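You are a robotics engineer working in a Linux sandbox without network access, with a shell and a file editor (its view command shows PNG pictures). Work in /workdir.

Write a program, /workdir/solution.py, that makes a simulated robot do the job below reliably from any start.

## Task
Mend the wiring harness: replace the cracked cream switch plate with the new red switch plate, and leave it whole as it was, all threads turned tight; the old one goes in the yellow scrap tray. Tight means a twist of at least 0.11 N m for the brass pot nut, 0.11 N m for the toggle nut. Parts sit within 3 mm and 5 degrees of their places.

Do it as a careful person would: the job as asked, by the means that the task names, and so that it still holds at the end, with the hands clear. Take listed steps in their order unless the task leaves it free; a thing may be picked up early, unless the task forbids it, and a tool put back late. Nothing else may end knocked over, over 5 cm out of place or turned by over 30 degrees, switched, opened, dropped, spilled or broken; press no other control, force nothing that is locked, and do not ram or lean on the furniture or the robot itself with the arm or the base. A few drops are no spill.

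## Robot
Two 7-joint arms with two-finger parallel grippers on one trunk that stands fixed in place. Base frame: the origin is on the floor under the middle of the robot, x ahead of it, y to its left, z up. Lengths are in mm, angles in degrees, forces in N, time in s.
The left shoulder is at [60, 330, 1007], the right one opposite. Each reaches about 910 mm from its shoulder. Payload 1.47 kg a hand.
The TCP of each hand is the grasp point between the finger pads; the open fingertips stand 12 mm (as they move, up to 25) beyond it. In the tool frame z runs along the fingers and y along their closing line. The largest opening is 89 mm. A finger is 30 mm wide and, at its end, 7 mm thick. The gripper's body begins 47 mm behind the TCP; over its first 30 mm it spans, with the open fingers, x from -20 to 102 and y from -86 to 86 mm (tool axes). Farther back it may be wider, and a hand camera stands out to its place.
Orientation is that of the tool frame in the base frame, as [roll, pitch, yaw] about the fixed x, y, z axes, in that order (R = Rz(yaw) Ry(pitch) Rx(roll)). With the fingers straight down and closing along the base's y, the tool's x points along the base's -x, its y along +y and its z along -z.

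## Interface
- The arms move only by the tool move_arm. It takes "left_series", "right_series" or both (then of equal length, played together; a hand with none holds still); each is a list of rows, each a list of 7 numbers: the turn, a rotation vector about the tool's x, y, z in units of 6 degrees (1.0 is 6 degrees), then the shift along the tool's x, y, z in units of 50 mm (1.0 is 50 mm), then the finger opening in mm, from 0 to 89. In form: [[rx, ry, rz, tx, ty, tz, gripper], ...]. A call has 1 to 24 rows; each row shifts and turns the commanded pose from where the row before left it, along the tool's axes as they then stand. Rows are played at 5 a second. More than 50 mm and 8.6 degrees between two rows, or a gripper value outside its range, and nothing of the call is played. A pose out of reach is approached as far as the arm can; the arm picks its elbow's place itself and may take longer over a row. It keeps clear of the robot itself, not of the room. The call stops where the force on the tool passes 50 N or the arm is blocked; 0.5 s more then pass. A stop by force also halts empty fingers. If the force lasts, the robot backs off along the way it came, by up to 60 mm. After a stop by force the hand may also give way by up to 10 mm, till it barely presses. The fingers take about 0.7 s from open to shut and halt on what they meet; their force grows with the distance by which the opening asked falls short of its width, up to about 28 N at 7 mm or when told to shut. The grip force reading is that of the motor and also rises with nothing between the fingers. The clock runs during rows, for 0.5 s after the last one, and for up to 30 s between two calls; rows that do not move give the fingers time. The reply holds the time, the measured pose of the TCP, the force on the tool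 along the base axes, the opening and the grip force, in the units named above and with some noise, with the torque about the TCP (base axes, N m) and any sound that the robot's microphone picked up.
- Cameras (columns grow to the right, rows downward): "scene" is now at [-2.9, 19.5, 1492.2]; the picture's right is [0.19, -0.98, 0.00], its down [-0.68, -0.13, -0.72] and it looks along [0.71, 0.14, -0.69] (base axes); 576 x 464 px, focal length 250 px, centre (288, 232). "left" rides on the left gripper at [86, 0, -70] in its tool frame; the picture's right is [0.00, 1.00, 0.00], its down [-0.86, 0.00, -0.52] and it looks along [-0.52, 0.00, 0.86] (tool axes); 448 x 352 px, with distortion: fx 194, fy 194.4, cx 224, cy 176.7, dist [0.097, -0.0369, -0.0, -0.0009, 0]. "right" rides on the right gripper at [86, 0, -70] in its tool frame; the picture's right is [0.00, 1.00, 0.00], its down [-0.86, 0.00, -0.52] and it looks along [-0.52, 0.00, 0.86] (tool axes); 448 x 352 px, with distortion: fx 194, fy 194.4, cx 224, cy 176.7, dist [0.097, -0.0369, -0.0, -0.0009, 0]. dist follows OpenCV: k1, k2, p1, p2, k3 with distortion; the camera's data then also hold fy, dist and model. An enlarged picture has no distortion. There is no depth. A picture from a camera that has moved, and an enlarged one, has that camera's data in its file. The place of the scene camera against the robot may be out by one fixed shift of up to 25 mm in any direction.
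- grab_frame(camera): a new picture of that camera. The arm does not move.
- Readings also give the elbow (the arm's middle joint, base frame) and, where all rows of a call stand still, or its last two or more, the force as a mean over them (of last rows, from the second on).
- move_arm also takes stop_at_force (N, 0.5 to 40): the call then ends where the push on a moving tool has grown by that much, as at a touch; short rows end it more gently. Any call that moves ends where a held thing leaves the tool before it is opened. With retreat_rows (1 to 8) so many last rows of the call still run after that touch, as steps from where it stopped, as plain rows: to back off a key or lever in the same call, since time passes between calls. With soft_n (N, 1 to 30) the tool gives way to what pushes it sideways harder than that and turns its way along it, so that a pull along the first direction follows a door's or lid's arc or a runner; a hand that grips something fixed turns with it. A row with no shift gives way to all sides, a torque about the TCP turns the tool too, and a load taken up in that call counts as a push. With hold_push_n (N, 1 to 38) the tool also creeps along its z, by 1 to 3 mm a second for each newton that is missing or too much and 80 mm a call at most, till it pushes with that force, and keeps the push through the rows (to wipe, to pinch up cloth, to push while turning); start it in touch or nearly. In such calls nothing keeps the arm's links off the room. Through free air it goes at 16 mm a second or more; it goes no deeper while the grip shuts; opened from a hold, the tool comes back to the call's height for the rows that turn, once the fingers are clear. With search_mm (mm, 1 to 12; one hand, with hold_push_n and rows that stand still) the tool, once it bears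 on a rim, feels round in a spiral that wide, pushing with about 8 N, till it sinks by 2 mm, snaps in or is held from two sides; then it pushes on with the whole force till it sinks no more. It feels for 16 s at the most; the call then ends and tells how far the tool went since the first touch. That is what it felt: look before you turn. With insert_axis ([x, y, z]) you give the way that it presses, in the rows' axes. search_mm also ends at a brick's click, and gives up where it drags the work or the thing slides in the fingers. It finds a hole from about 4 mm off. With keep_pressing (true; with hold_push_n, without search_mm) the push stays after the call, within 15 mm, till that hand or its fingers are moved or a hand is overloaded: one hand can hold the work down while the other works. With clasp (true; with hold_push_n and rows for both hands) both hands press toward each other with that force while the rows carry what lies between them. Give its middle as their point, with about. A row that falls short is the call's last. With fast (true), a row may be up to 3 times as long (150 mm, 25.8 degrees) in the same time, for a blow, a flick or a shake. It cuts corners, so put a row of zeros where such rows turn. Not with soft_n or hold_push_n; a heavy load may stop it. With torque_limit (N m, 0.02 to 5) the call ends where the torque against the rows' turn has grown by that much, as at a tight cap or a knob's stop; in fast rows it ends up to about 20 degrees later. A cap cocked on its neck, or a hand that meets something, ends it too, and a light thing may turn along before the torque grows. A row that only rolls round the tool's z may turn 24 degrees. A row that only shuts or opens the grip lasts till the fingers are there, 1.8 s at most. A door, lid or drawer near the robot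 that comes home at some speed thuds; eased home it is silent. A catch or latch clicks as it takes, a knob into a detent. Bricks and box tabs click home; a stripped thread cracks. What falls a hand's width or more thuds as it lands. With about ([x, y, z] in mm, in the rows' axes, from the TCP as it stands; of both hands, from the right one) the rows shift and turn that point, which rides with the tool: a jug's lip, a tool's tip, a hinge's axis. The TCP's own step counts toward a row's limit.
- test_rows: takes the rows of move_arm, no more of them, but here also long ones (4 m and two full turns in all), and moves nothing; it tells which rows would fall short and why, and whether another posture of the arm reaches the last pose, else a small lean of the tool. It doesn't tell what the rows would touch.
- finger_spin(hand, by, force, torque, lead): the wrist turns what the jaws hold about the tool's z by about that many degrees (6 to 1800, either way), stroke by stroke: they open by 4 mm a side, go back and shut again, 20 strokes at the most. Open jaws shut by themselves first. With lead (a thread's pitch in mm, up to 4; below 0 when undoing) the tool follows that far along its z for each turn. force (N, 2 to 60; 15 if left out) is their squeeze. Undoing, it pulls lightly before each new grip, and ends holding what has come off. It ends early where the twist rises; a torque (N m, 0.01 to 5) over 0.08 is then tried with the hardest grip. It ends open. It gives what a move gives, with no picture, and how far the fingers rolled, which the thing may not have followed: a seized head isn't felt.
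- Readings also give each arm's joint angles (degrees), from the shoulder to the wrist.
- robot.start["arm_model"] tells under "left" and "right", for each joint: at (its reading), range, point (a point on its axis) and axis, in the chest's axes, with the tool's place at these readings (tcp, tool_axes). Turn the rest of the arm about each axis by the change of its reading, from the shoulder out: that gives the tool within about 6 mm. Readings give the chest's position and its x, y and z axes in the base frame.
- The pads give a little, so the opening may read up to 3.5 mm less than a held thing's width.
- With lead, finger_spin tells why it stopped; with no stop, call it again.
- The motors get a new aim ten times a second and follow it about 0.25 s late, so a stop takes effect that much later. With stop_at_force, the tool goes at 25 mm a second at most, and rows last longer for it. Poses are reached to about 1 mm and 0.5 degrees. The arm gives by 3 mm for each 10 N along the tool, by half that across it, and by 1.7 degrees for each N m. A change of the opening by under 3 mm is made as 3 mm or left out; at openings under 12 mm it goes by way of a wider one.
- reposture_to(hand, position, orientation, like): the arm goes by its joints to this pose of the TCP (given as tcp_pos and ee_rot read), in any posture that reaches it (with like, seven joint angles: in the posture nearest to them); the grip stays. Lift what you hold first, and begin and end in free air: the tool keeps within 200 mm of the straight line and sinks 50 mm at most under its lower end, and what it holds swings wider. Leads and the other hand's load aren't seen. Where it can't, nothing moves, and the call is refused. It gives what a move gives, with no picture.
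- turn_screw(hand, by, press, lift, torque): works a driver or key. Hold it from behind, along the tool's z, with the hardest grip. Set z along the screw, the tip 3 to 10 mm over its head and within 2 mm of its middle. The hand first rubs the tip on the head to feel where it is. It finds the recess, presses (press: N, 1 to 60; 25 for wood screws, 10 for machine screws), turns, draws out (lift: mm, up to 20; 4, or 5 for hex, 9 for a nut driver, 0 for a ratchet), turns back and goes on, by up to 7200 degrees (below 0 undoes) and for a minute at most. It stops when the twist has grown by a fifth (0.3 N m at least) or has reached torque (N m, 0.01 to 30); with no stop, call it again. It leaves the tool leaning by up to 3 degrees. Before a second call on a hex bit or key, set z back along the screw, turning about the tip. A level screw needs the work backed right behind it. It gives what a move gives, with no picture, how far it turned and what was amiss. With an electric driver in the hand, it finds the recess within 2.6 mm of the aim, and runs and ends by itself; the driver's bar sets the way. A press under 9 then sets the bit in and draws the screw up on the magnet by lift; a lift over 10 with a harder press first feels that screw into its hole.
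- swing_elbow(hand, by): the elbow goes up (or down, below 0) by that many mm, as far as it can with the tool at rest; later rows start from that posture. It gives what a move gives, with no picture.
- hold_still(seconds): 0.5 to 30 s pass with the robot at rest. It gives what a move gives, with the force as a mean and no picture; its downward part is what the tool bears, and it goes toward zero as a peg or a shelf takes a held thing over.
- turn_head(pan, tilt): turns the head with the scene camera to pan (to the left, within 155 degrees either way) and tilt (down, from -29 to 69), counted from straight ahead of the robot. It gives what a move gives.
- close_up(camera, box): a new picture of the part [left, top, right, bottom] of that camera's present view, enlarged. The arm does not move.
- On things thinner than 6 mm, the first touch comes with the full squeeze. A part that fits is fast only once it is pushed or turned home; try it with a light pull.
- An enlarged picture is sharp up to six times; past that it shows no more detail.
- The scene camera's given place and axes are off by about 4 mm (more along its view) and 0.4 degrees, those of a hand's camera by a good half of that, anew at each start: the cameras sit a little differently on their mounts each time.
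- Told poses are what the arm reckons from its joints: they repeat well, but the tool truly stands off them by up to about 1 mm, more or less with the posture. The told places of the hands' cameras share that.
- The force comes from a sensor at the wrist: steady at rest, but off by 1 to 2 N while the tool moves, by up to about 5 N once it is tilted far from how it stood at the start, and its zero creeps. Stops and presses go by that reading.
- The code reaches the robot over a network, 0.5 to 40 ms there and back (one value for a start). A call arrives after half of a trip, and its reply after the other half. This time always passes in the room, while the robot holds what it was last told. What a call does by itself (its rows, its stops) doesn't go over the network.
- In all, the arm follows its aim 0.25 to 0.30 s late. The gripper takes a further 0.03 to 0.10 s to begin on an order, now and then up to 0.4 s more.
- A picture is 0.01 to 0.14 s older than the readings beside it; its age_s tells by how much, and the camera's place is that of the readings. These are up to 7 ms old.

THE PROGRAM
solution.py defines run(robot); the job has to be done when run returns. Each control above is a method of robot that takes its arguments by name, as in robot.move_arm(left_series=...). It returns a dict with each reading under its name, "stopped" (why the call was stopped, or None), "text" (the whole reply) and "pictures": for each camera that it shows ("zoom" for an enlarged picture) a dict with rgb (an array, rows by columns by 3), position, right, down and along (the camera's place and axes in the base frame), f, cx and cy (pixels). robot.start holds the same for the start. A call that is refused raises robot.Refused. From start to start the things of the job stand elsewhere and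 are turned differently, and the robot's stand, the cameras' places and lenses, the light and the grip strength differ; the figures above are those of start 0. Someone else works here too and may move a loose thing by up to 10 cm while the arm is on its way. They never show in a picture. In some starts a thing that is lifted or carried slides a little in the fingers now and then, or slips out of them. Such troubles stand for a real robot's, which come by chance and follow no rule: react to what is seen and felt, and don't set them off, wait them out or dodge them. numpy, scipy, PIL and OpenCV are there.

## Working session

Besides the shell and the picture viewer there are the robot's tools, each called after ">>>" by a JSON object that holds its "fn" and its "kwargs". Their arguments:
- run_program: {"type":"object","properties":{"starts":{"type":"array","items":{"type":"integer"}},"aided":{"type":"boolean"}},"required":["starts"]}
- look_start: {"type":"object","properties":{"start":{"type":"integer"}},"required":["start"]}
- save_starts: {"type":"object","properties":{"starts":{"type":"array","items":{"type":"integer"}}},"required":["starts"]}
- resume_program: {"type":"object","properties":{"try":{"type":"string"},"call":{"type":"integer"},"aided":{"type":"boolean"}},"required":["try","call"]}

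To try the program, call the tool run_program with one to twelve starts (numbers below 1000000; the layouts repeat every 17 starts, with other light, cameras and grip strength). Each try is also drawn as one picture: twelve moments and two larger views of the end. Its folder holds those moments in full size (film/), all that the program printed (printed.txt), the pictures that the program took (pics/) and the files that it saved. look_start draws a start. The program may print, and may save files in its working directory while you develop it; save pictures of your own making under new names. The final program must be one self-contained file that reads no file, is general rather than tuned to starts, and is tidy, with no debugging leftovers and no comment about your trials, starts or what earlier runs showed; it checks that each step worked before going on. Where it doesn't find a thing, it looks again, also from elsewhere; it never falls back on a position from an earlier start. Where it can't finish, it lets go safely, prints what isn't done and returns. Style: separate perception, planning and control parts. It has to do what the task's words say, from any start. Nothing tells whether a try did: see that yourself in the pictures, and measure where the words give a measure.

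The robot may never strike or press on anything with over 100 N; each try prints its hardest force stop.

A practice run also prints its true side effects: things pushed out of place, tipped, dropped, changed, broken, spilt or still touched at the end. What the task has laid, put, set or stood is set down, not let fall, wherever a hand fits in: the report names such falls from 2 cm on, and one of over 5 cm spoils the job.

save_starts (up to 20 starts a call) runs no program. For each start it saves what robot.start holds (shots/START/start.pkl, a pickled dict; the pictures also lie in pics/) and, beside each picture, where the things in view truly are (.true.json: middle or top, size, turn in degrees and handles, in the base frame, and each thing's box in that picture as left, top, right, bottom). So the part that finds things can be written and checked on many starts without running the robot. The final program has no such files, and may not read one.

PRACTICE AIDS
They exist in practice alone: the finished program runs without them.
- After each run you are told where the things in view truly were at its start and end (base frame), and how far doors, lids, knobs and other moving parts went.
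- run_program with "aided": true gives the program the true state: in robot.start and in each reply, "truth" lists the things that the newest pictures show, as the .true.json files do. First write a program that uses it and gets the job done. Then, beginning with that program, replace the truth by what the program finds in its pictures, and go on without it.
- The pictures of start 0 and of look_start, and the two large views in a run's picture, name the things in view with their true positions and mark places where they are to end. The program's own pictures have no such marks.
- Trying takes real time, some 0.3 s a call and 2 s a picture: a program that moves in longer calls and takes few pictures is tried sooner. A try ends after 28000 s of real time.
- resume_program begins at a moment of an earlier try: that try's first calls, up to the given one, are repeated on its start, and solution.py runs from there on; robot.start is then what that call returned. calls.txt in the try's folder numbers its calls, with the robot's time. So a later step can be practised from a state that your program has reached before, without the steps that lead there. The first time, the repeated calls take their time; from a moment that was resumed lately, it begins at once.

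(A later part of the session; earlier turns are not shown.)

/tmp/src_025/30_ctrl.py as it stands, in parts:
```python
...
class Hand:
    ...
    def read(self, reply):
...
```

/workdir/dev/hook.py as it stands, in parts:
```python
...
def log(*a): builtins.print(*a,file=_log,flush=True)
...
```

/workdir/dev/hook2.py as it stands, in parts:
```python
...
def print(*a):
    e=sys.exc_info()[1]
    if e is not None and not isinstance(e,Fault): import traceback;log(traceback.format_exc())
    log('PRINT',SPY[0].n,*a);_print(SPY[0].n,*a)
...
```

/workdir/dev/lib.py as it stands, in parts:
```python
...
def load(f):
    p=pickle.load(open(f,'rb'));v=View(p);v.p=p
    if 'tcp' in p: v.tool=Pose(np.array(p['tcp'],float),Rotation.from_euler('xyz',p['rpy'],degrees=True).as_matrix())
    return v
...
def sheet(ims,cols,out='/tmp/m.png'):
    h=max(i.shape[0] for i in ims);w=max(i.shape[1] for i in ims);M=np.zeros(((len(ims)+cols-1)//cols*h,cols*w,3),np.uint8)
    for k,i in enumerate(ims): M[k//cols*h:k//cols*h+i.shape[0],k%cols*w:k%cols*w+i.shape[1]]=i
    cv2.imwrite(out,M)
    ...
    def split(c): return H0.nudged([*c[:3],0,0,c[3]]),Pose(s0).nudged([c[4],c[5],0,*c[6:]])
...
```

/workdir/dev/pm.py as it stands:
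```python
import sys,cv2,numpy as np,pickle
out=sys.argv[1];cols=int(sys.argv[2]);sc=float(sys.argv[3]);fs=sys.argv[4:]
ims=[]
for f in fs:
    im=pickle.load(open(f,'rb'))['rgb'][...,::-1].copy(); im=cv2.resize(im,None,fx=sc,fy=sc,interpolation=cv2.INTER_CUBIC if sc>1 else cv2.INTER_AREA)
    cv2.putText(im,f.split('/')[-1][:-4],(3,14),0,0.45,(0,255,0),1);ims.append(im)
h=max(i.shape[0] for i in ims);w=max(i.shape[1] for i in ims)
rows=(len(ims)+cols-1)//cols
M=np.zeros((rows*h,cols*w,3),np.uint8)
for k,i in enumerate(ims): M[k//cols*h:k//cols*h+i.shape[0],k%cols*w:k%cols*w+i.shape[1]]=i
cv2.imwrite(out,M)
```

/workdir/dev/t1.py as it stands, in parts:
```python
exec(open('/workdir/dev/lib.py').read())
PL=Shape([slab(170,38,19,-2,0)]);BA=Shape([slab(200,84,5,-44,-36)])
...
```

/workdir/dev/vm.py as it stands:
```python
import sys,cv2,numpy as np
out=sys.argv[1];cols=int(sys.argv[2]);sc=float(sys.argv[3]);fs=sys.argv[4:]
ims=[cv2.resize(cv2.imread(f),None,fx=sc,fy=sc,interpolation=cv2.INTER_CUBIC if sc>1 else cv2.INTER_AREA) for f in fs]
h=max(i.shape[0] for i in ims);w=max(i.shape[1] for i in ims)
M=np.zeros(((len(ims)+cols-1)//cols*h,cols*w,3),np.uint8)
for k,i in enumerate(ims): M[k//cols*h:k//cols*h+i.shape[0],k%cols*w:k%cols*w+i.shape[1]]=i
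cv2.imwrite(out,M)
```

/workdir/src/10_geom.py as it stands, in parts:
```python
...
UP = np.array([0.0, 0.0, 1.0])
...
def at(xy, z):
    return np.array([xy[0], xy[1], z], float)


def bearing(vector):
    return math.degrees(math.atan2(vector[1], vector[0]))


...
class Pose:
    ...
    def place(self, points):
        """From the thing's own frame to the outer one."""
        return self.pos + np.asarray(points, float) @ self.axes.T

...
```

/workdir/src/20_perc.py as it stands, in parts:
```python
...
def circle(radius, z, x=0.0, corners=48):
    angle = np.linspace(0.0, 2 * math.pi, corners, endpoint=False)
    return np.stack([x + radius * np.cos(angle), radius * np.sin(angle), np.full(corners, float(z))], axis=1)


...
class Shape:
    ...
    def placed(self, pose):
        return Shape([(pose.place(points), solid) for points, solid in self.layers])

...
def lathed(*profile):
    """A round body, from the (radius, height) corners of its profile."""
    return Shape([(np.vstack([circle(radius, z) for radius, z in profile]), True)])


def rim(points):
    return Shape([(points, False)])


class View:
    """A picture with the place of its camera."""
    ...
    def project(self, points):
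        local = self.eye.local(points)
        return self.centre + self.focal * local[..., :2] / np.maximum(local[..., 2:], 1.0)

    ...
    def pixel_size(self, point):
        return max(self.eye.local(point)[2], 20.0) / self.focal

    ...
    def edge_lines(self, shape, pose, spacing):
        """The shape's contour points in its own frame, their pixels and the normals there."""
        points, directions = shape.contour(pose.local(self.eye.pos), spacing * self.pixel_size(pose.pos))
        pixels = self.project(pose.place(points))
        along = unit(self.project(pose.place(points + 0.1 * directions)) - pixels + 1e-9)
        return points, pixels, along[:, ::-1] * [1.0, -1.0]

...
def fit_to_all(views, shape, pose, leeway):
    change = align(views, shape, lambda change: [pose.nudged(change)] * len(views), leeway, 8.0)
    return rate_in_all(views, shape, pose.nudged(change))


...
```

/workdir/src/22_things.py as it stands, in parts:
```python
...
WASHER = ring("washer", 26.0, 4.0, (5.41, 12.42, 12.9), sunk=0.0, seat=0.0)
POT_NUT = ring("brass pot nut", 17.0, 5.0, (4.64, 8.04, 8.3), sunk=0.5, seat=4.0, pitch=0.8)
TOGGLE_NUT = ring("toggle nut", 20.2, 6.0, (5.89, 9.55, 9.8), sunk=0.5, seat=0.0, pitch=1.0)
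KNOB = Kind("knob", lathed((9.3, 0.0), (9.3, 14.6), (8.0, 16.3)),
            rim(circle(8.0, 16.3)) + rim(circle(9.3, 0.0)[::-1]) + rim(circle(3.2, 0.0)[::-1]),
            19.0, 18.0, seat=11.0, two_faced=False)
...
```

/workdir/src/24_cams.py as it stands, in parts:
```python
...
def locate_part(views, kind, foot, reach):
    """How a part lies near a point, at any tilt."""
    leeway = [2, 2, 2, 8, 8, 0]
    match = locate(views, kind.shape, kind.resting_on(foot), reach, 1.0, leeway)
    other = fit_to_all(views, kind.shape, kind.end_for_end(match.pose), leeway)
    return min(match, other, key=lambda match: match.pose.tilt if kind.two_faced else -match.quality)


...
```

```bash
cd /workdir; cat > dev/s.sh <<'E'
#!/bin/bash
# s.sh run start : short story of a try
grep -E "DROP|LOC|ALIKE|PRINT|TRUTH.*(${3:-kno})|Error" /workdir/runs/$1_start$2/log.txt | sed -E "s/^ +//; /TRUTH/{s/TRUTH//; s/ [a-z]{6}\[[0-9,-]*\]\/-?[0-9]+\/0//g}" | grep -v '^$' | uniq | cut -c1-${4:-170}
E
chmod +x dev/s.sh; for s in 0 1 6; do echo == $s; dev/s.sh 026 $s | grep -v '^ domkno' | head -50; done
python3 dev/vm.py /tmp/m.png 3 0.6 $(ls runs/026_start0/l0*.jpg | head -12) $(ls runs/026_start6/l0*.jpg | head -6)
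```

```text
== 0
DROP 47 knob [591.34 -24.38 942.21] 0
ALIKE 49 43s [589 -14 907]/0/0.96 [593 -38 944]/1/0.67 [566 -96 912]/88/0.59 [565  35 912]/88/0.59 [628  36 912]/91/0.54 [599 -87 913]/89/0.54
LOC 53 knob [590.58 -39.16 953.72] tilt 90 dir -84 q0.63 foot0 [593.06 -38.17 944.36]
ALIKE 75 25s [ 590 -325  912]/90/0.57 [ 521 -260  939]/132/0.33 [ 520 -279  963]/135/0.29 [ 528 -340  909]/45/0.28 [ 546 -360  953]/89/0.27 [ 535 -283  926]/44/0.26
LOC 80 knob [ 599.94 -324.45  908.45] tilt 90 dir -90 q0.80 foot0 [ 599.69 -325.68  902.94]
ALIKE 106 34s [ 599 -326  903]/0/0.94 [ 521 -271  939]/132/0.30 [ 528 -381  909]/44/0.29 [ 540 -416  963]/133/0.28 [ 533 -349  963]/134/0.27 [ 519 -299  950]/44/0.26
LOC 111 knob [ 599.83 -326.51  908.46] tilt 1 dir 53 q0.94 foot0 [ 599.64 -326.11  903.76]
PRINT 122 OK knob 75 calls; tilt 0
DROP 126 knob [ 615.22 -186.59  919.48] 45
ALIKE 128 31s [ 567 -260  927]/43/0.78 [ 575 -209  902]/3/0.75 [ 576 -163  901]/0/0.65 [ 680 -171  909]/43/0.65 [ 625 -220  909]/44/0.60 [ 624 -160  901]/1/0.46
LOC 133 knob [ 567.1  -267.17  908.58] tilt 7 dir 175 q0.57 foot0 [ 570.38 -254.89  920.55]
PRINT 141 cycle: the fingers closed to 22.3 mm where 19 mm were expected
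ALIKE 151 31s [ 562 -273  912]/93/0.77 [ 577 -202  909]/44/0.73 [ 620 -202  909]/44/0.70 [ 639 -233  912]/90/0.47 [ 568 -225  928]/45/0.45 [ 614 -234  912]/90/0.44
LOC 157 knob [ 566.37 -265.41  909.28] tilt 90 dir 62 q0.77 foot0 [ 567.05 -266.07  901.88]
ALIKE 180 25s [ 592 -324  912]/90/0.72 [ 533 -278  963]/135/0.31 [ 532 -418  963]/131/0.30 [ 517 -392  951]/45/0.27 [ 534 -350  965]/134/0.26 [ 525 -428  910]/44/0.25
LOC 185 knob [ 600.14 -324.68  909.09] tilt 87 dir -90 q0.73 foot0 [ 601.71 -324.53  903.07]
ALIKE 209 19s [ 599 -326  915]/1/0.93 [ 537 -265  910]/45/0.34 [ 523 -270  929]/87/0.30 [ 523 -288  929]/87/0.27 [ 536 -414  963]/134/0.25 [ 690 -417  908]/46/0.25
LOC 214 knob [ 599.38 -327.32  909.08] tilt 179 dir 101 q0.87 foot0 [ 599.35 -325.81  915.18]
ALIKE 237 31s [ 591 -328  912]/90/0.75 [ 522 -273  929]/87/0.38 [ 535 -375  926]/44/0.31 [ 536 -417  963]/133/0.27 [ 544 -270  926]/45/0.27 [ 528 -425  909]/44/0.26
LOC 242 knob [ 598.66 -326.38  909.19] tilt 91 dir 87 q0.72 foot0 [ 600.3  -328.31  902.87]
ALIKE 265 31s [ 600 -326  904]/0/0.92 [ 502 -289  929]/86/0.31 [ 506 -270  929]/89/0.30 [ 505 -416  953]/90/0.30 [ 544 -266  926]/44/0.28 [ 528 -333  910]/44/0.27
LOC 270 knob [ 600.3  -327.35  908.55] tilt 0 dir 71 q0.94 foot0 [ 600.17 -326.86  904.2 ]
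PRINT 282 OK knob 156 calls; tilt 0
DROP 286 knob [ 591.86 -222.16  914.5 ] 30
ALIKE 288 27s [ 680 -155  910]/44/0.70 [ 575 -212  903]/0/0.69 [ 578 -154  926]/45/0.63 [ 600 -192  912]/91/0.63 [ 625 -153  910]/43/0.62 [ 622 -208  903]/0/0.54
LOC 292 knob [ 674.   -160.57  906.58] tilt 40 dir -44 q0.56 foot0 [ 676.78 -160.77  903.77]
LOC 296 knob [ 576.19 -207.96  908.67] tilt 50 dir -113 q0.56 foot0 [ 575.82 -212.04  903.7 ]
PRINT 301 cycle: the fingers do not get down round the knob
ALIKE 306 41s [ 674 -157  925]/45/0.71 [ 574 -208  902]/0/0.70 [ 575 -164  903]/0/0.66 [ 625 -174  909]/44/0.63 [ 602 -194  909]/45/0.59 [ 629 -200  909]/44/0.57
LOC 310 knob [ 678.75 -165.91  909.98] tilt 8 dir -152 q0.47 foot0 [ 668.62 -160.24  918.73]
LOC 314 knob [ 576.38 -208.03  907.68] tilt 48 dir -117 q0.54 foot0 [ 574.44 -208.95  902.68]
ALIKE 317 35s [ 574 -210  903]/2/0.78 [ 574 -163  900]/3/0.75 [ 668 -161  926]/44/0.70 [ 616 -156  925]/45/0.64 [ 562 -118  953]/88/0.63 [ 617 -197  912]/89/0.62
LOC 323 knob [ 576.79 -160.42  906.92] tilt 43 dir -129 q0.54 foot0 [ 574.29 -163.49  899.72]
LOC 328 knob [ 625.96 -169.02  913.45] tilt 39 dir 43 q0.37 foot0 [ 615.16 -162.97  918.4 ]
ALIKE 330 29s [ 575 -210  901]/1/0.81 [ 575 -163  902]/1/0.67 [ 615 -198  912]/90/0.59 [ 623 -208  903]/1/0.57 [ 612 -108  927]/46/0.55 [ 625 -162  923]/178/0.47
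LOC 334 knob [ 612.17 -195.99  915.22] tilt 91 dir 64 q0.65 foot0 [ 607.08 -195.62  903.34]
PRINT 339 cycle: the fingers do not get down round the knob
ALIKE 344 26s [ 575 -209  901]/0/0.69 [ 680 -172  910]/42/0.68 [ 615 -200  912]/89/0.66 [ 626 -163  901]/1/0.63 [ 622 -208  904]/0/0.63 [ 578 -153  927]/44/0.59
LOC 350 knob [ 573.9  -205.69  904.44] tilt 48 dir -97 q0.56 foot0 [ 575.25 -209.61  901.91]
LOC 354 knob [ 674.23 -160.    906.17] tilt 40 dir -52 q0.56 foot0 [ 676.71 -167.8   904.3 ]
ALIKE 357 33s [ 575 -211  902]/0/0.80 [ 678 -155  909]/44/0.80 [ 630 -202  908]/46/0.69 [ 603 -190  912]/90/0.66 [ 574 -164  904]/0/0.64 [ 634 -161  908]/45/0.58
LOC 363 knob [ 611.99 -196.24  916.46] tilt 90 dir 64 q0.65 foot0 [ 626.96 -207.68  901.53]
PRINT 368 cycle: the fingers do not get down round the knob
ALIKE 373 31s [ 575 -209  902]/0/0.72 [ 615 -200  912]/88/0.65 [ 622 -208  903]/0/0.60 [ 675 -155  926]/45/0.60 [ 623 -152  926]/46/0.59 [ 579 -153  927]/44/0.57
LOC 379 knob [ 575.52 -207.31  907.7 ] tilt 51 dir -111 q0.55 foot0 [ 576.   -210.03  902.27]
PRINT 384 cycle: the fingers do not get down round the knob
PRINT 390 Not done: cycle; cycle; aside
== 1
DROP 50 knob [ 437.64 -288.48  904.89] -20
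ALIKE 52 44s [ 405 -314  935]/178/0.75 [ 344 -238  912]/91/0.64 [ 344 -255  912]/91/0.38 [ 390 -314  950]/45/0.31 [ 383 -247  927]/44/0.29 [ 354 -318  950]/45/0.29
LOC 57 knob [ 402.39 -319.96  909.45] tilt 179 dir 98 q0.88 foot0 [ 405.66 -314.03  917.25]
ALIKE 80 26s [ 444 -317  911]/85/0.74 [ 352 -268  929]/93/0.62 [ 363 -286  953]/91/0.32 [ 386 -272  926]/46/0.31 [ 362 -389  950]/45/0.29 [ 381 -416  963]/133/0.28
LOC 85 knob [ 445.07 -324.25  909.49] tilt 90 dir 92 q0.76 foot0 [ 445.12 -326.38  902.19]
ALIKE 109 34s [ 441 -326  902]/1/0.95 [ 352 -265  928]/93/0.60 [ 363 -419  951]/45/0.30 [ 382 -275  963]/136/0.30 [ 354 -288  953]/90/0.29 [ 381 -415  963]/133/0.28
LOC 114 knob [ 441.68 -326.06  908.49] tilt 0 dir 57 q0.95 foot0 [ 441.94 -326.08  902.13]
PRINT 125 OK knob 75 calls; tilt 0
DROP 129 knob [ 459.27 -198.8   917.47] 30
ALIKE 131 32s [ 526 -163  899]/1/0.70 [ 427 -210  902]/0/0.67 [ 476 -208  903]/0/0.63 [ 479 -177  912]/88/0.60 [ 437 -153  949]/45/0.60 [ 474 -151  927]/45/0.56
LOC 135 knob [ 524.23 -159.88  907.26] tilt 41 dir -49 q0.49 foot0 [ 526.38 -162.93  899.08]
LOC 140 knob [ 426.57 -207.46  908.24] tilt 42 dir -133 q0.53 foot0 [ 427.16 -210.38  902.37]
ALIKE 142 29s [ 532 -159  908]/43/0.77 [ 425 -211  903]/1/0.76 [ 425 -161  899]/1/0.68 [ 475 -210  918]/177/0.65 [ 483 -170  910]/44/0.62 [ 491 -180  908]/44/0.57
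LOC 148 knob [ 426.35 -159.47  907.63] tilt 41 dir -133 q0.53 foot0 [ 426.18 -161.63  899.71]
LOC 154 knob [ 478.13 -207.35  910.25] tilt 51 dir -102 q0.49 foot0 [ 476.26 -211.19  900.31]
ALIKE 156 25s [ 526 -163  901]/0/0.81 [ 427 -164  902]/0/0.69 [ 427 -208  903]/1/0.68 [ 477 -208  903]/1/0.68 [ 477 -163  901]/0/0.65 [ 480 -177  912]/88/0.59
LOC 160 knob [ 490.94 -182.48  917.45] tilt 90 dir 56 q0.67 foot0 [ 477.7  -163.52  901.24]
PRINT 165 cycle: the fingers do not get down round the knob
ALIKE 170 21s [ 483 -189  912]/90/0.70 [ 426 -209  902]/2/0.66 [ 527 -160  901]/1/0.64 [ 475 -150  926]/46/0.61 [ 426 -163  902]/0/0.59 [ 477 -207  902]/0/0.58
LOC 175 knob [ 491.01 -182.67  917.55] tilt 90 dir 56 q0.65 foot0 [ 488.06 -181.85  902.36]
PRINT 180 cycle: the fingers do not get down round the knob
ALIKE 186 33s [ 527 -163  901]/2/0.76 [ 427 -210  903]/1/0.66 [ 477 -208  901]/0/0.65 [ 482 -188  912]/90/0.64 [ 431 -151  927]/44/0.57 [ 477 -151  927]/43/0.50
LOC 190 knob [ 524.48 -159.46  907.35] tilt 39 dir -53 q0.53 foot0 [ 527.03 -163.62  901.28]
LOC 195 knob [ 425.67 -207.02  907.94] tilt 46 dir -115 q0.57 foot0 [ 427.49 -210.11  903.33]
PRINT 200 cycle: the fingers do not get down round the knob
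ALIKE 205 33s [ 425 -208  901]/0/0.76 [ 524 -158  924]/47/0.75 [ 425 -163  901]/0/0.71 [ 481 -202  909]/45/0.60 [ 471 -152  926]/45/0.54 [ 475 -176  929]/87/0.50
LOC 210 knob [ 425.94 -207.07  907.49] tilt 41 dir -131 q0.55 foot0 [ 425.23 -208.98  901.02]
LOC 215 knob [ 527.3  -159.16  910.73] tilt 44 dir -82 q0.47 foot0 [ 519.43 -161.82  917.45]
ALIKE 218 25s [ 425 -208  902]/0/0.75 [ 517 -163  927]/45/0.74 [ 425 -161  900]/2/0.71 [ 480 -202  908]/45/0.67 [ 475 -189  949]/45/0.59 [ 463 -155  926]/45/0.57
LOC 224 knob [ 426.24 -159.54  907.97] tilt 44 dir -125 q0.52 foot0 [ 424.67 -161.65  899.97]
LOC 229 knob [ 476.57 -206.38  907.76] tilt 46 dir -96 q0.50 foot0 [ 475.45 -206.34  901.65]
ALIKE 231 27s [ 425 -208  901]/0/0.76 [ 425 -164  900]/0/0.71 [ 476 -211  900]/0/0.65 [ 482 -184  936]/177/0.62 [ 459 -118  949]/46/0.51 [ 475 -163  919]/175/0.51
LOC 235 knob [ 489.07 -184.36  916.8 ] tilt 84 dir -123 q0.55 foot0 [ 483.28 -184.44  918.37]
LOC 240 knob [ 462.52 -133.37  968.94] tilt 99 dir -180 q0.33 foot0 [ 465.31 -120.89  942.6 ]
ALIKE 242 41s [ 350 -270  929]/91/0.66 [ 344 -285  912]/92/0.41 [ 351 -419  953]/88/0.34 [ 367 -275  922]/130/0.30 [ 351 -395  912]/89/0.30 [ 371 -349  929]/87/0.29
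LOC 247 knob [ 342.59 -271.67  908.18] tilt 92 dir -3 q0.28 foot0 [ 351.   -279.34  919.36]
ALIKE 249 34s [ 519 -153  927]/44/0.63 [ 428 -167  909]/44/0.62 [441 -60 944]/1/0.61 [ 485 -159  909]/45/0.56 [360 -47 953]/92/0.54 [ 482 -152  950]/45/0.53
LOC 253 knob [ 527.11 -159.34  915.57] tilt 52 dir -78 q0.37 foot0 [ 515.94 -147.88  921.03]
LOC 257 knob [ 475.03 -168.02  914.33] tilt 49 dir 35 q0.42 foot0 [ 478.72 -158.71  902.41]
ALIKE 259 31s [ 268 -147  929]/86/0.51 [ 319 -152  953]/85/0.50 [ 246 -160  951]/45/0.43 [ 319 -250  953]/85/0.40 [ 214 -221  963]/131/0.39 [ 246 -177  953]/89/0.37
LOC 263 knob [ 278.35 -163.57  935.2 ] tilt 90 dir 1 q0.23 foot0 [ 259.09 -147.3   919.58]
LOC 268 knob [ 329.68 -168.08  964.83] tilt 134 dir -179 q0.31 foot0 [ 328.19 -152.4   943.91]
ALIKE 271 31s [ 528 -164  902]/0/0.69 [ 484 -153  925]/48/0.63 [ 595 -157  953]/89/0.54 [ 650 -250  950]/44/0.51 [ 499 -175  928]/90/0.50 [ 489 -216  926]/46/0.47
LOC 276 knob [ 558.51 -152.2   948.18] tilt 59 dir -51 q0.34 foot0 [ 586.45 -157.12  944.18]
LOC 280 knob [ 635.98 -226.52  959.77] tilt 121 dir 2 q0.37 foot0 [ 655.15 -246.61  943.95]
ALIKE 282 35s [ 341 -276  929]/92/0.52 [ 319 -416  909]/45/0.44 [ 298 -420  954]/90/0.44 [ 193 -312  950]/41/0.44 [ 234 -272  912]/91/0.43 [ 205 -322  953]/88/0.35
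LOC 287 knob [ 340.03 -295.71  921.41] tilt 93 dir 179 q0.29 foot0 [ 332.42 -276.46  919.46]
ALIKE 290 30s [ 185 -143  940]/134/0.50 [230 -36 926]/44/0.47 [ 203 -164  953]/89/0.43 [254 -59 912]/89/0.40 [341 -17 929]/90/0.35 [265 -25 912]/89/0.34
ALIKE 292 28s [ 668 -318  953]/93/0.47 [ 672 -269  909]/44/0.44 [ 656 -428  926]/45/0.37 [ 666 -413  963]/134/0.35 [ 657 -290  929]/89/0.33 [ 634 -416  963]/134/0.32
ALIKE 294 29s [ 530 -169  908]/45/0.75 [ 494 -124  950]/46/0.56 [554 -39 953]/90/0.54 [603 -17 926]/45/0.43 [563 -31 953]/90/0.42 [ 521 -151  912]/89/0.41
== 6
DROP 46 knob [ 637.28 -240.63  919.55] 45
ALIKE 48 43s [ 642 -251  923]/178/0.88 [ 626 -213  903]/1/0.66 [ 724 -204  925]/47/0.63 [ 676 -268  909]/44/0.60 [ 676 -214  915]/176/0.58 [ 625 -258  903]/0/0.56
LOC 53 knob [ 642.39 -251.05  917.02] tilt 180 dir 114 q0.74 foot0 [ 642.29 -251.83  905.39]
PRINT 59 cycle: the fingers do not get down round the knob
ALIKE 64 20s [ 642 -250  926]/175/0.90 [ 729 -205  909]/44/0.69 [ 676 -214  913]/176/0.69 [ 674 -258  902]/0/0.63 [ 625 -214  903]/1/0.62 [ 625 -260  903]/0/0.56
LOC 69 knob [ 642.45 -250.79  916.74] tilt 179 dir 111 q0.76 foot0 [ 642.24 -251.62  908.  ]
ALIKE 92 21s [ 649 -378  912]/86/0.77 [ 584 -343  963]/131/0.36 [ 585 -447  963]/135/0.26 [ 565 -443  950]/45/0.25 [ 585 -406  964]/135/0.25 [ 585 -377  963]/136/0.22
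LOC 97 knob [ 649.28 -384.83  909.19] tilt 90 dir 87 q0.78 foot0 [ 648.75 -386.98  902.6 ]
ALIKE 120 23s [ 650 -385  902]/1/0.94 [ 583 -339  963]/131/0.33 [ 583 -364  963]/128/0.32 [ 565 -442  951]/45/0.26 [ 585 -446  963]/135/0.25 [ 585 -389  963]/135/0.25
LOC 125 knob [ 651.37 -385.2   909.17] tilt 0 dir 64 q0.95 foot0 [ 650.92 -385.14  902.19]
PRINT 136 OK knob 90 calls; tilt 0
DROP 140 knob [ 653.57 -210.69  923.64] 45
ALIKE 142 23s [ 626 -259  903]/0/0.74 [ 676 -258  902]/1/0.73 [ 626 -212  902]/1/0.66 [ 624 -146  954]/88/0.65 [ 659 -199  939]/1/0.65 [ 731 -221  909]/44/0.64
LOC 148 knob [ 623.79 -256.55  904.74] tilt 48 dir -87 q0.56 foot0 [ 626.86 -259.47  903.48]
LOC 152 knob [ 674.24 -256.49  905.05] tilt 48 dir -81 q0.50 foot0 [ 676.7  -258.81  901.81]
ALIKE 155 23s [ 732 -207  909]/45/0.77 [ 663 -215  912]/91/0.72 [ 626 -259  902]/1/0.71 [ 624 -212  902]/0/0.69 [ 684 -256  909]/46/0.67 [ 642 -119  952]/44/0.67
LOC 161 knob [ 724.74 -210.71  906.78] tilt 39 dir -51 q0.49 foot0 [ 727.01 -210.51  902.61]
LOC 165 knob [ 656.29 -208.33  916.68] tilt 90 dir -150 q0.68 foot0 [ 658.76 -207.31  902.74]
PRINT 170 cycle: the fingers do not get down round the knob
ALIKE 175 24s [ 626 -259  903]/0/0.75 [ 663 -205  912]/88/0.74 [ 676 -258  904]/0/0.71 [ 732 -206  910]/42/0.71 [ 626 -214  903]/0/0.58 [ 675 -210  902]/0/0.57
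LOC 181 knob [ 625.6  -257.57  908.5 ] tilt 52 dir -102 q0.54 foot0 [ 626.93 -259.58  903.37]
LOC 185 knob [ 656.37 -208.22  917.11] tilt 90 dir -150 q0.77 foot0 [ 655.46 -209.9   903.02]
PRINT 190 cycle: the fingers do not get down round the knob
ALIKE 195 33s [ 663 -205  912]/87/0.75 [ 626 -259  903]/1/0.75 [ 676 -258  902]/2/0.72 [ 731 -221  909]/44/0.64 [ 625 -214  903]/1/0.62 [ 614 -145  929]/90/0.59
LOC 200 knob [ 656.35 -207.9   916.83] tilt 90 dir -150 q0.76 foot0 [ 655.32 -209.92  902.94]
PRINT 205 cycle: the fingers do not get down round the knob
ALIKE 210 37s [ 625 -259  903]/3/0.78 [ 663 -205  912]/87/0.75 [ 676 -259  902]/1/0.74 [ 730 -221  909]/44/0.63 [ 676 -211  902]/0/0.59 [ 668 -161  929]/88/0.58
LOC 215 knob [ 625.95 -258.21  909.34] tilt 52 dir -108 q0.54 foot0 [ 626.13 -259.28  902.63]
LOC 220 knob [ 656.33 -208.38  916.54] tilt 90 dir -151 q0.73 foot0 [ 655.52 -209.74  902.96]
PRINT 225 cycle: the fingers do not get down round the knob
PRINT 230 Not done: cycle; cycle; cycle; aside
```

View /tmp/m.png

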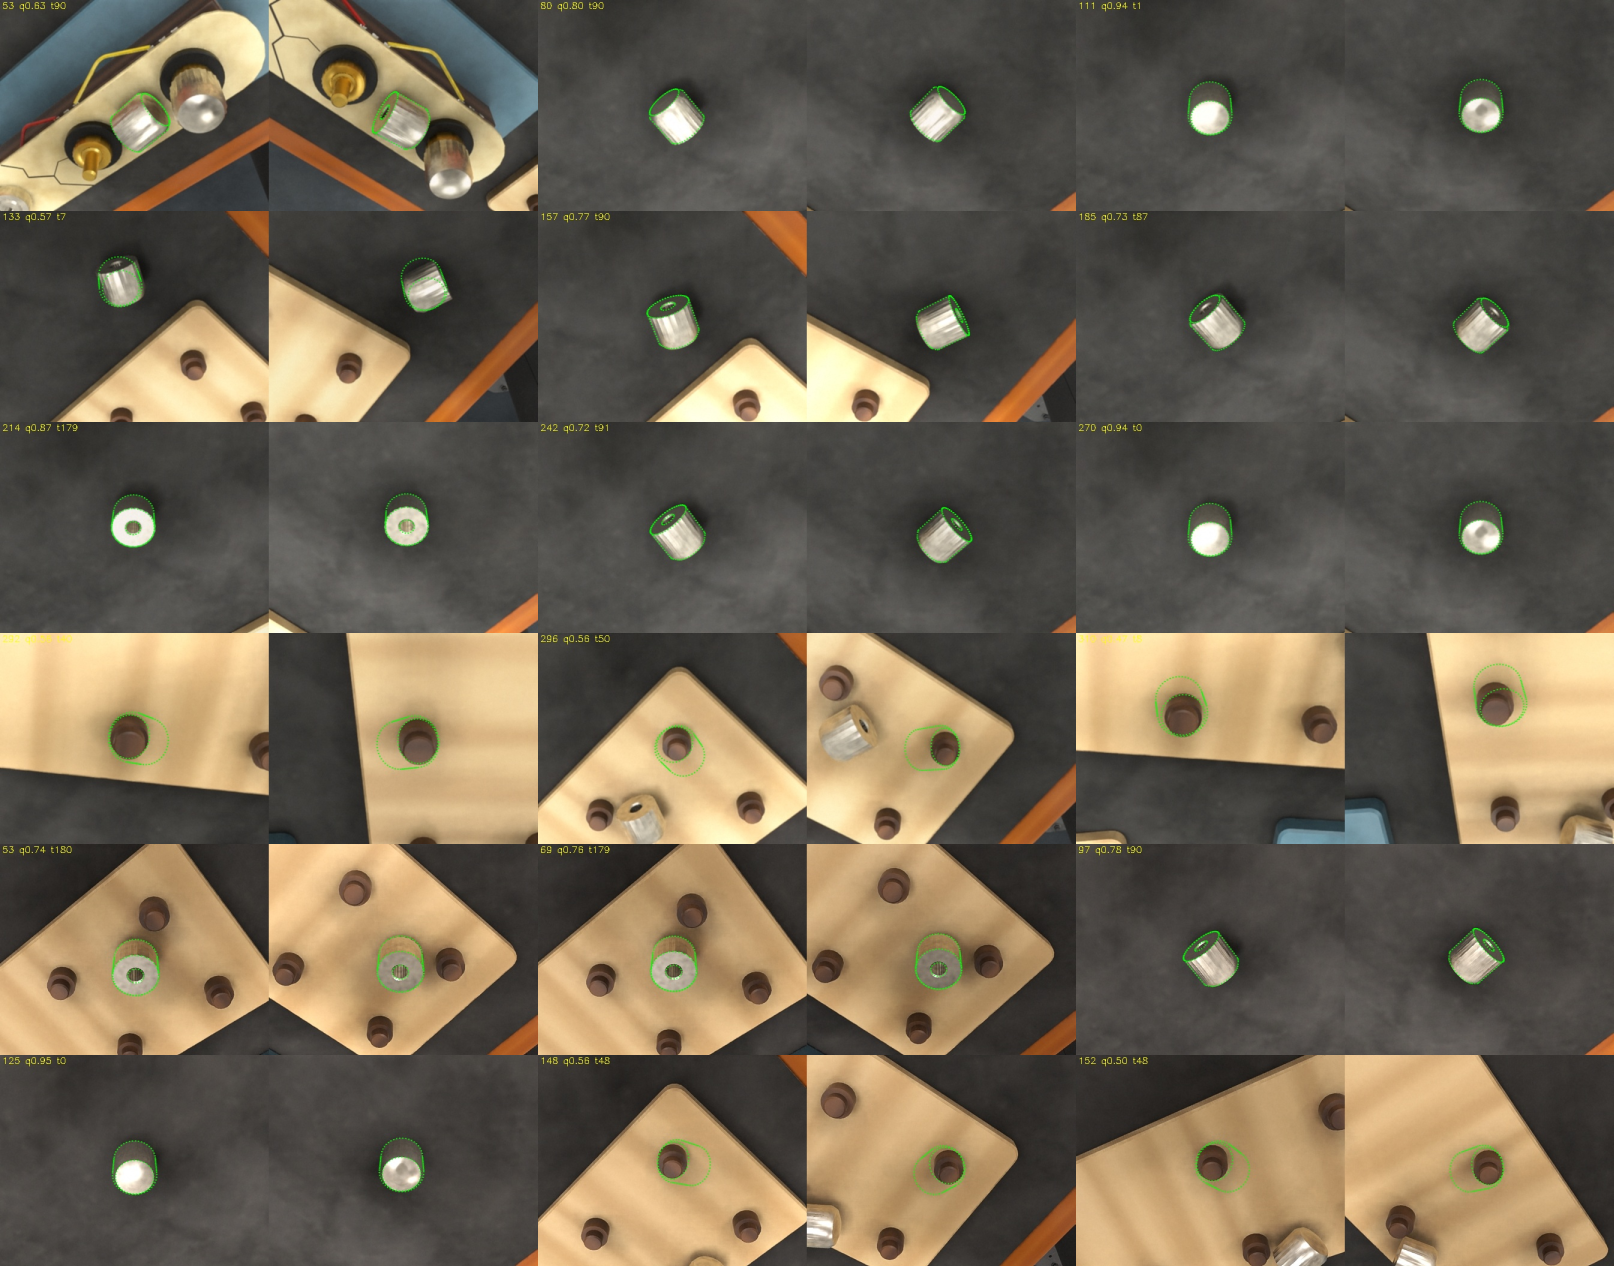

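```bash
cd /workdir && python3 dev/pm.py /tmp/m.png 3 1.2 runs/026_start0/p0288.pkl runs/026_start1/p0131.pkl runs/026_start6/p0142.pkl; dev/s.sh 026 2 | grep -v '^ domkno' | sed -n 8,22p; grep -h "peg board" -o /dev/null; python3 - <<'E'
import json,glob
for f in sorted(glob.glob('/workdir/shots/*/pics/*scene*.true.json'))[:20]:
    T=json.load(open(f)); T=T if isinstance(T,list) else T.get('things',T)
    d={t['name']:t for t in T}
    if 'peg board' in d and 'harness holder' in d: print(f.split('/')[3],[a-b for a,b in zip(d['peg board']['centre'],d['harness holder']['centre'])],d['peg board']['size'],d['peg board']['yaw'],end=' | ')
E
```

```text
PRINT 123 OK knob 74 calls; tilt 0
DROP 127 knob [ 545.15 -323.87  914.17] 45
ALIKE 129 32s [ 635 -262  910]/44/0.68 [ 550 -288  929]/89/0.63 [ 576 -262  902]/0/0.61 [ 526 -312  902]/1/0.60 [ 517 -256  908]/45/0.56 [ 577 -312  901]/1/0.54
LOC 133 knob [ 624.71 -261.35  905.9 ] tilt 39 dir -44 q0.49 foot0 [ 629.1  -263.15  903.41]
LOC 137 knob [ 549.3  -298.56  917.18] tilt 103 dir -88 q0.42 foot0 [ 550.85 -297.02  920.11]
ALIKE 139 31s [ 629 -257  909]/43/0.71 [ 549 -304  912]/89/0.61 [ 577 -256  908]/45/0.53 [ 525 -312  917]/178/0.53 [ 573 -301  909]/43/0.52 [ 525 -265  918]/179/0.48
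LOC 144 knob [ 574.99 -259.25  907.44] tilt 51 dir -73 q0.39 foot0 [ 576.37 -262.45  902.04]
LOC 148 knob [ 525.8  -307.31  907.95] tilt 53 dir -102 q0.45 foot0 [ 525.35 -311.91  899.32]
ALIKE 150 25s [ 524 -322  909]/42/0.58 [ 526 -266  901]/0/0.58 [ 559 -301  943]/1/0.57 [ 584 -258  909]/45/0.54 [ 576 -311  903]/1/0.48 [ 558 -329  954]/91/0.41
LOC 154 knob [ 524.76 -258.22  904.42] tilt 50 dir -100 q0.45 foot0 [ 526.86 -266.03  901.24]
ALIKE 156 25s [ 489 -392  908]/46/0.30 [ 493 -439  963]/127/0.29 [ 489 -503  963]/136/0.26 [ 498 -418  963]/131/0.25 [ 479 -504  922]/134/0.24 [ 488 -464  926]/45/0.22
ALIKE 158 18s [ 540 -164  968]/176/0.76 [ 629 -269  910]/44/0.59 [ 576 -259  902]/0/0.58 [ 575 -141  954]/87/0.56 [ 531 -268  908]/44/0.55 [ 548 -283  927]/45/0.52
LOC 163 knob [ 539.7  -112.2   946.33] tilt 130 dir -179 q0.44 foot0 [ 566.02 -141.43  944.67]
LOC 167 knob [ 569.25 -261.34  920.  ] tilt 125 dir -93 q0.31 foot0 [ 551.2  -278.02  920.48]
ALIKE 169 28s [ 438 -266  929]/86/0.56 [ 439 -398  953]/90/0.44 [ 489 -265  922]/130/0.43 [ 432 -270  953]/91/0.41 [ 489 -306  950]/41/0.38 [ 438 -291  929]/86/0.38
0 [62.0, -178.0, -25.0] [92.0, 204.0, 20.0] -90.0 | 1 [62.0, -178.0, -25.0] [92.0, 204.0, 20.0] -90.0 | 10 [62.0, -178.0, -25.0] [92.0, 204.0, 20.0] -90.0 | 11 [62.0, -178.0, -25.0] [92.0, 204.0, 20.0] -90.0 | 12 [62.0, -178.0, -25.0] [92.0, 204.0, 20.0] -90.0 | 13 [62.0, -178.0, -25.0] [92.0, 204.0, 20.0] -90.0 | 14 [62.0, -178.0, -25.0] [92.0, 204.0, 20.0] -90.0 | 15 [62.0, -178.0, -25.0] [92.0, 204.0, 20.0] -90.0 | 16 [62.0, -178.0, -25.0] [92.0, 204.0, 20.0] -90.0 | 2 [62.0, -178.0, -25.0] [92.0, 204.0, 20.0] -90.0 | 3 [62.0, -178.0, -25.0] [92.0, 204.0, 20.0] -90.0 | 4 [62.0, -178.0, -25.0] [92.0, 204.0, 20.0] -90.0 | 5 [62.0, -178.0, -25.0] [92.0, 204.0, 20.0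] -90.0 | 7 [62.0, -178.0, -25.0] [92.0, 204.0, 20.0] -90.0 | 8 [62.0, -178.0, -25.0] [92.0, 204.0, 20.0] -90.0 | 9 [62.0, -178.0, -25.0] [92.0, 204.0, 20.0] -90.0 | 
```

View /tmp/m.png

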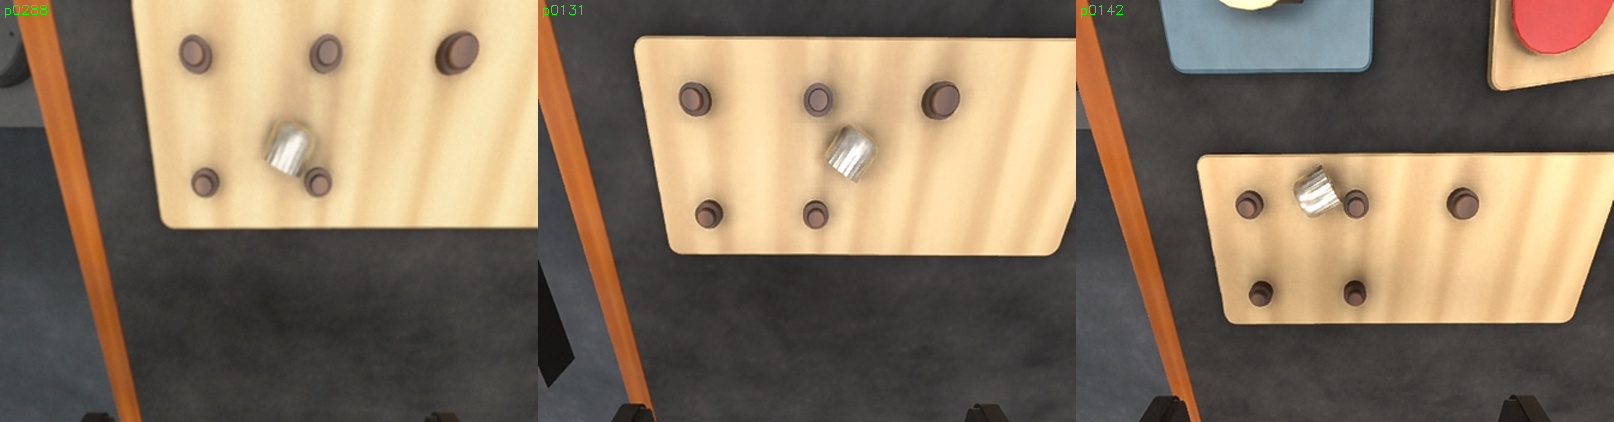

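```bash
cd /workdir && cat >> dev/lib.py <<'E'
KINDS={k.name:k for k in (KNOB,WASHER,POT_NUT,TOGGLE_NUT)}
def loadl(f):
    d=pickle.load(open(f,'rb'));vs=[]
    for w in d['views']:
        v=View(dict(rgb=w['rgb'],position=w['eye'][0],right=w['eye'][1][:,0],down=w['eye'][1][:,1],along=w['eye'][1][:,2],f=w['f'],cx=w['c'][0]+.5,cy=w['c'][1]+.5))
        v.free=np.unpackbits(w['free'])[:v.free.size].reshape(v.free.shape);vs.append(v)
    kind=KINDS[d['kind']];key={'knob':'knob','washer':'washer','brass pot nut':'pot nut','toggle nut':'toggle nut'}[kind.name]
    T=[t for t in d['truth'] if 'centre' in t and key in t['name'] and np.linalg.norm((np.array(t['centre'])-d['foot'])[:2])<26]
    return vs,kind,d['foot'],(T[0] if T else None)
def crop(v,items,c,half=24,size=200,text=''):
    px=v.project(np.array(c,float));w=half/v.pixel_size(np.array(c,float));s=size/(2*w)
    M=np.array([[s,0,size/2-s*px[0]],[0,s,size/2-s*px[1]]])
    im=cv2.warpAffine(v.rgb[...,::-1].astype(np.uint8),M,(size,size),flags=cv2.INTER_CUBIC)
    for sh,pose in items:
        for q in v.edge_lines(sh,pose,5/s)[1]:
            q=M@[*q,1];cv2.circle(im,(int(q[0]*16),int(q[1]*16)),8,(0,255,0),-1,cv2.LINE_AA,4)
    cv2.putText(im,text,(2,12),0,0.4,(0,0,255),1);return im
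E
cat > dev/loc.py <<'E'
exec(open('/workdir/dev/lib.py').read())
from multiprocessing import Pool
def one(f):
    vs,kind,foot,T=loadl(f)
    if not T and 'all' not in sys.argv: return None
    t=time.time();m=locate_part(vs,kind,foot,20.0);mid=m.pose.place(kind.height/2*UP)
    tag=f.split('/')[-2][2:].replace('_start','/')+':'+f[-7:-4]
    err=np.linalg.norm(mid-T['centre']) if T else 99
    bad=T and (err>2.2 or abs(m.pose.tilt-(min(T['tilt'],180-T['tilt']) if kind.two_faced else T['tilt']))>8 or m.quality<0.6)
    c=T['centre'] if T else mid
    return tag,m.quality,err,m.pose.tilt,T and T['tilt'],bearing(m.pose.axes[:,2]),bad,time.time()-t,[crop(v,[(kind.shape,m.pose)],c,text='%s q%.2f t%.0f'%(tag,m.quality,m.pose.tilt)) for v in vs]
fs=sorted(f for a in sys.argv[1:] if a!='all' for f in glob.glob('/workdir/runs/%s*/l0*.pkl'%a))
R=[r for r in Pool(2).map(one,fs) if r]
print(' '.join('%s q%.2f d%.0f|'%(r[0],r[1],r[5]) for r in R if not r[6] and r[4] is not None))
print('false',np.sort([r[1] for r in R if r[4] is None])[::-1][:20])
for r in R:
    if r[6]: print('BAD %s q%.2f err%.1f tilt%.0f/%d dir%.0f'%r[:6])
print(len(R),'cases; %.1fs'%np.mean([r[7] for r in R]))
ims=[i for r in R if r[6] for i in r[8]][:48]
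if ims: sheet(ims,8)
E
rm -f /tmp/m.png; time OMP_NUM_THREADS=1 OPENBLAS_NUM_THREADS=1 python3 dev/loc.py 026
```

```text
6/0:053 q0.63 d-84| 6/0:080 q0.80 d-90| 6/0:111 q0.94 d53| 6/0:157 q0.77 d62| 6/0:185 q0.73 d-90| 6/0:214 q0.87 d101| 6/0:242 q0.72 d87| 6/0:270 q0.94 d71| 6/0:334 q0.65 d64| 6/0:363 q0.65 d64| 6/1:057 q0.88 d98| 6/1:085 q0.76 d92| 6/1:114 q0.95 d57| 6/1:160 q0.67 d56| 6/1:175 q0.65 d56| 6/2:056 q0.83 d87| 6/2:084 q0.71 d92| 6/2:112 q0.91 d77| 6/6:053 q0.74 d114| 6/6:069 q0.76 d111| 6/6:097 q0.78 d87| 6/6:125 q0.95 d64| 6/6:165 q0.68 d-150| 6/6:185 q0.77 d-150| 6/6:200 q0.76 d-150| 6/6:220 q0.73 d-151|
false []
BAD 6/0:133 q0.57 err0.5 tilt7/87 dir175
BAD 6/1:235 q0.55 err2.4 tilt84/90 dir-123
BAD 6/2:137 q0.42 err2.0 tilt103/90 dir-88
BAD 6/2:167 q0.31 err41.6 tilt125/90 dir-93
BAD 6/2:263 q0.34 err3.7 tilt134/90 dir23
BAD 6/2:269 q0.43 err29.0 tilt47/90 dir-87
BAD 6/2:296 q0.24 err52.4 tilt134/90 dir-84
BAD 6/2:387 q0.52 err0.4 tilt90/90 dir-178
BAD 6/2:393 q0.29 err32.0 tilt128/90 dir-90
BAD 6/2:506 q0.42 err0.5 tilt40/90 dir-151
36 cases; 5.8s
real	2m7.571s
user	3m12.309s
sys	0m1.081s
```

View /tmp/m.png

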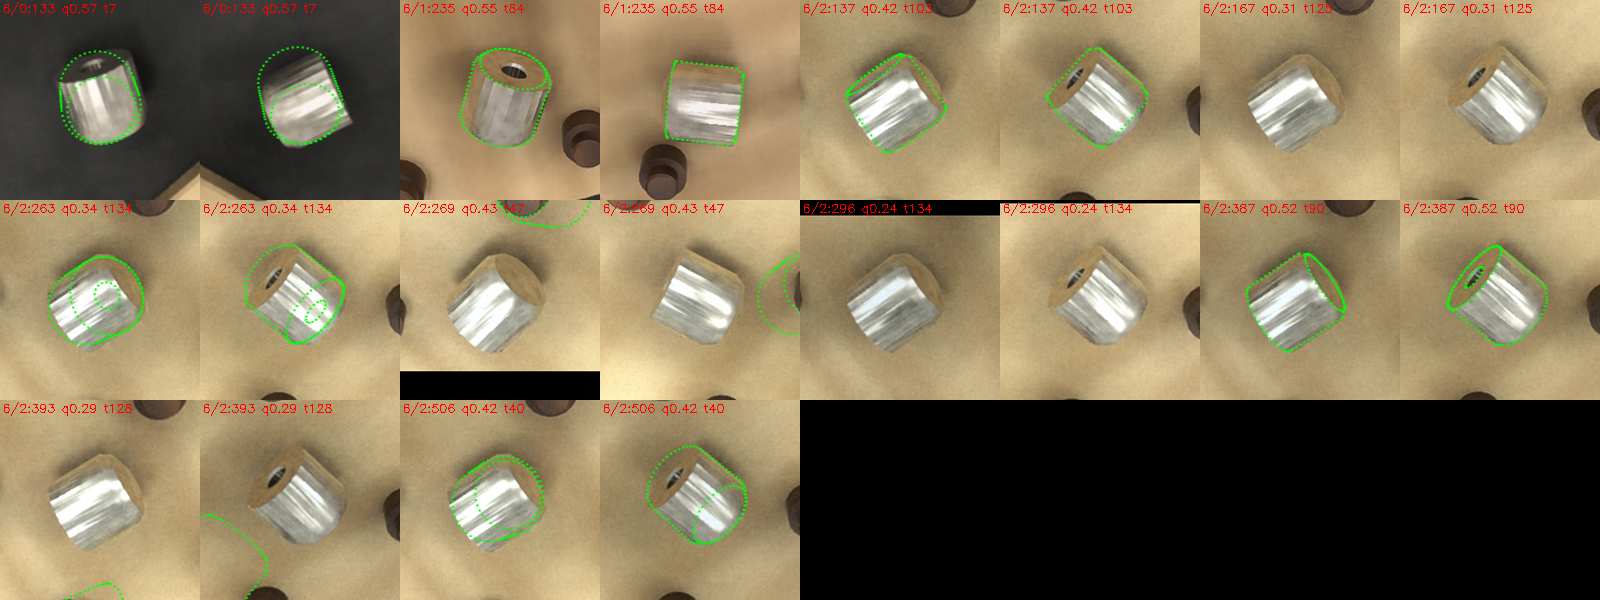

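```bash
cd /workdir && cat > /tmp/a.py <<'E'
exec(open('/workdir/dev/lib.py').read())
# measure pegs: rims in stereo
ims=[]
for f,c in (('026_start0/l0292',(677,-164)),('026_start0/l0296',(577,-212)),('026_start1/l0148',(427,-164)),('026_start1/l0154',(477,-212)),('026_start6/l0148',(627,-262))):
    vs,kind,foot,T=loadl('runs/%s.pkl'%f)
    out=[]
    for zs,rs in (((19,20,21),(3.8,4.2,4.6,5,5.4,5.8)),((11,12,13,14,15,16),(6,6.3,6.6,7,7.4,7.8))):
        best=None
        for r in rs:
            for z in zs:
                for dx,dy in ((0,0),(0,2),(0,-2)) if not out else ((out[0][2][0]-c[0],out[0][2][1]-c[1]),):
                    m=fit_to_all(vs,rim(circle(r,0)),Pose(np.array([c[0]+dx,c[1]+dy,900.+z])),[1,1,1,0,0,0] if not out else [.2,.2,.5,0,0,0])
                    if best is None or m.quality>best[0]: best=(round(m.quality,2),r,m.pose.pos)
        out.append(best)
    print(f,out)
    sh=lathed((out[1][1],908),(out[1][1],out[1][2][2]))+lathed((out[0][1],out[1][2][2]),(out[0][1],out[0][2][2]))+rim(circle(out[0][1],out[0][2][2]))
    ims+=[crop(v,[(sh.placed(Pose(-914*UP)),Pose(at(out[0][2],914)))],at(c,914),14,240) for v in vs]
sheet(ims,6)
E
python3 /tmp/a.py
```

```text
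026_start0/l0292 [(0.82, 5.4, array([ 677.46, -164.18,  919.63])), (0.76, 6.6, array([ 677.31, -163.96,  917.01]))]
026_start0/l0296 [(0.59, 3.8, array([ 574.86, -210.76,  917.16])), (0.58, 6.6, array([ 574.87, -210.78,  911.85]))]
026_start1/l0148 [(0.51, 3.8, array([ 424.74, -163.34,  918.47])), (0.61, 6.3, array([ 424.76, -163.65,  912.6 ]))]
026_start1/l0154 [(0.83, 4.2, array([ 475.57, -211.34,  919.55])), (0.82, 6.3, array([ 475.57, -211.38,  915.57]))]
026_start6/l0148 [(0.62, 5, array([ 625.21, -263.18,  919.31])), (0.56, 7.8, array([ 625.18, -263.06,  911.51]))]
```

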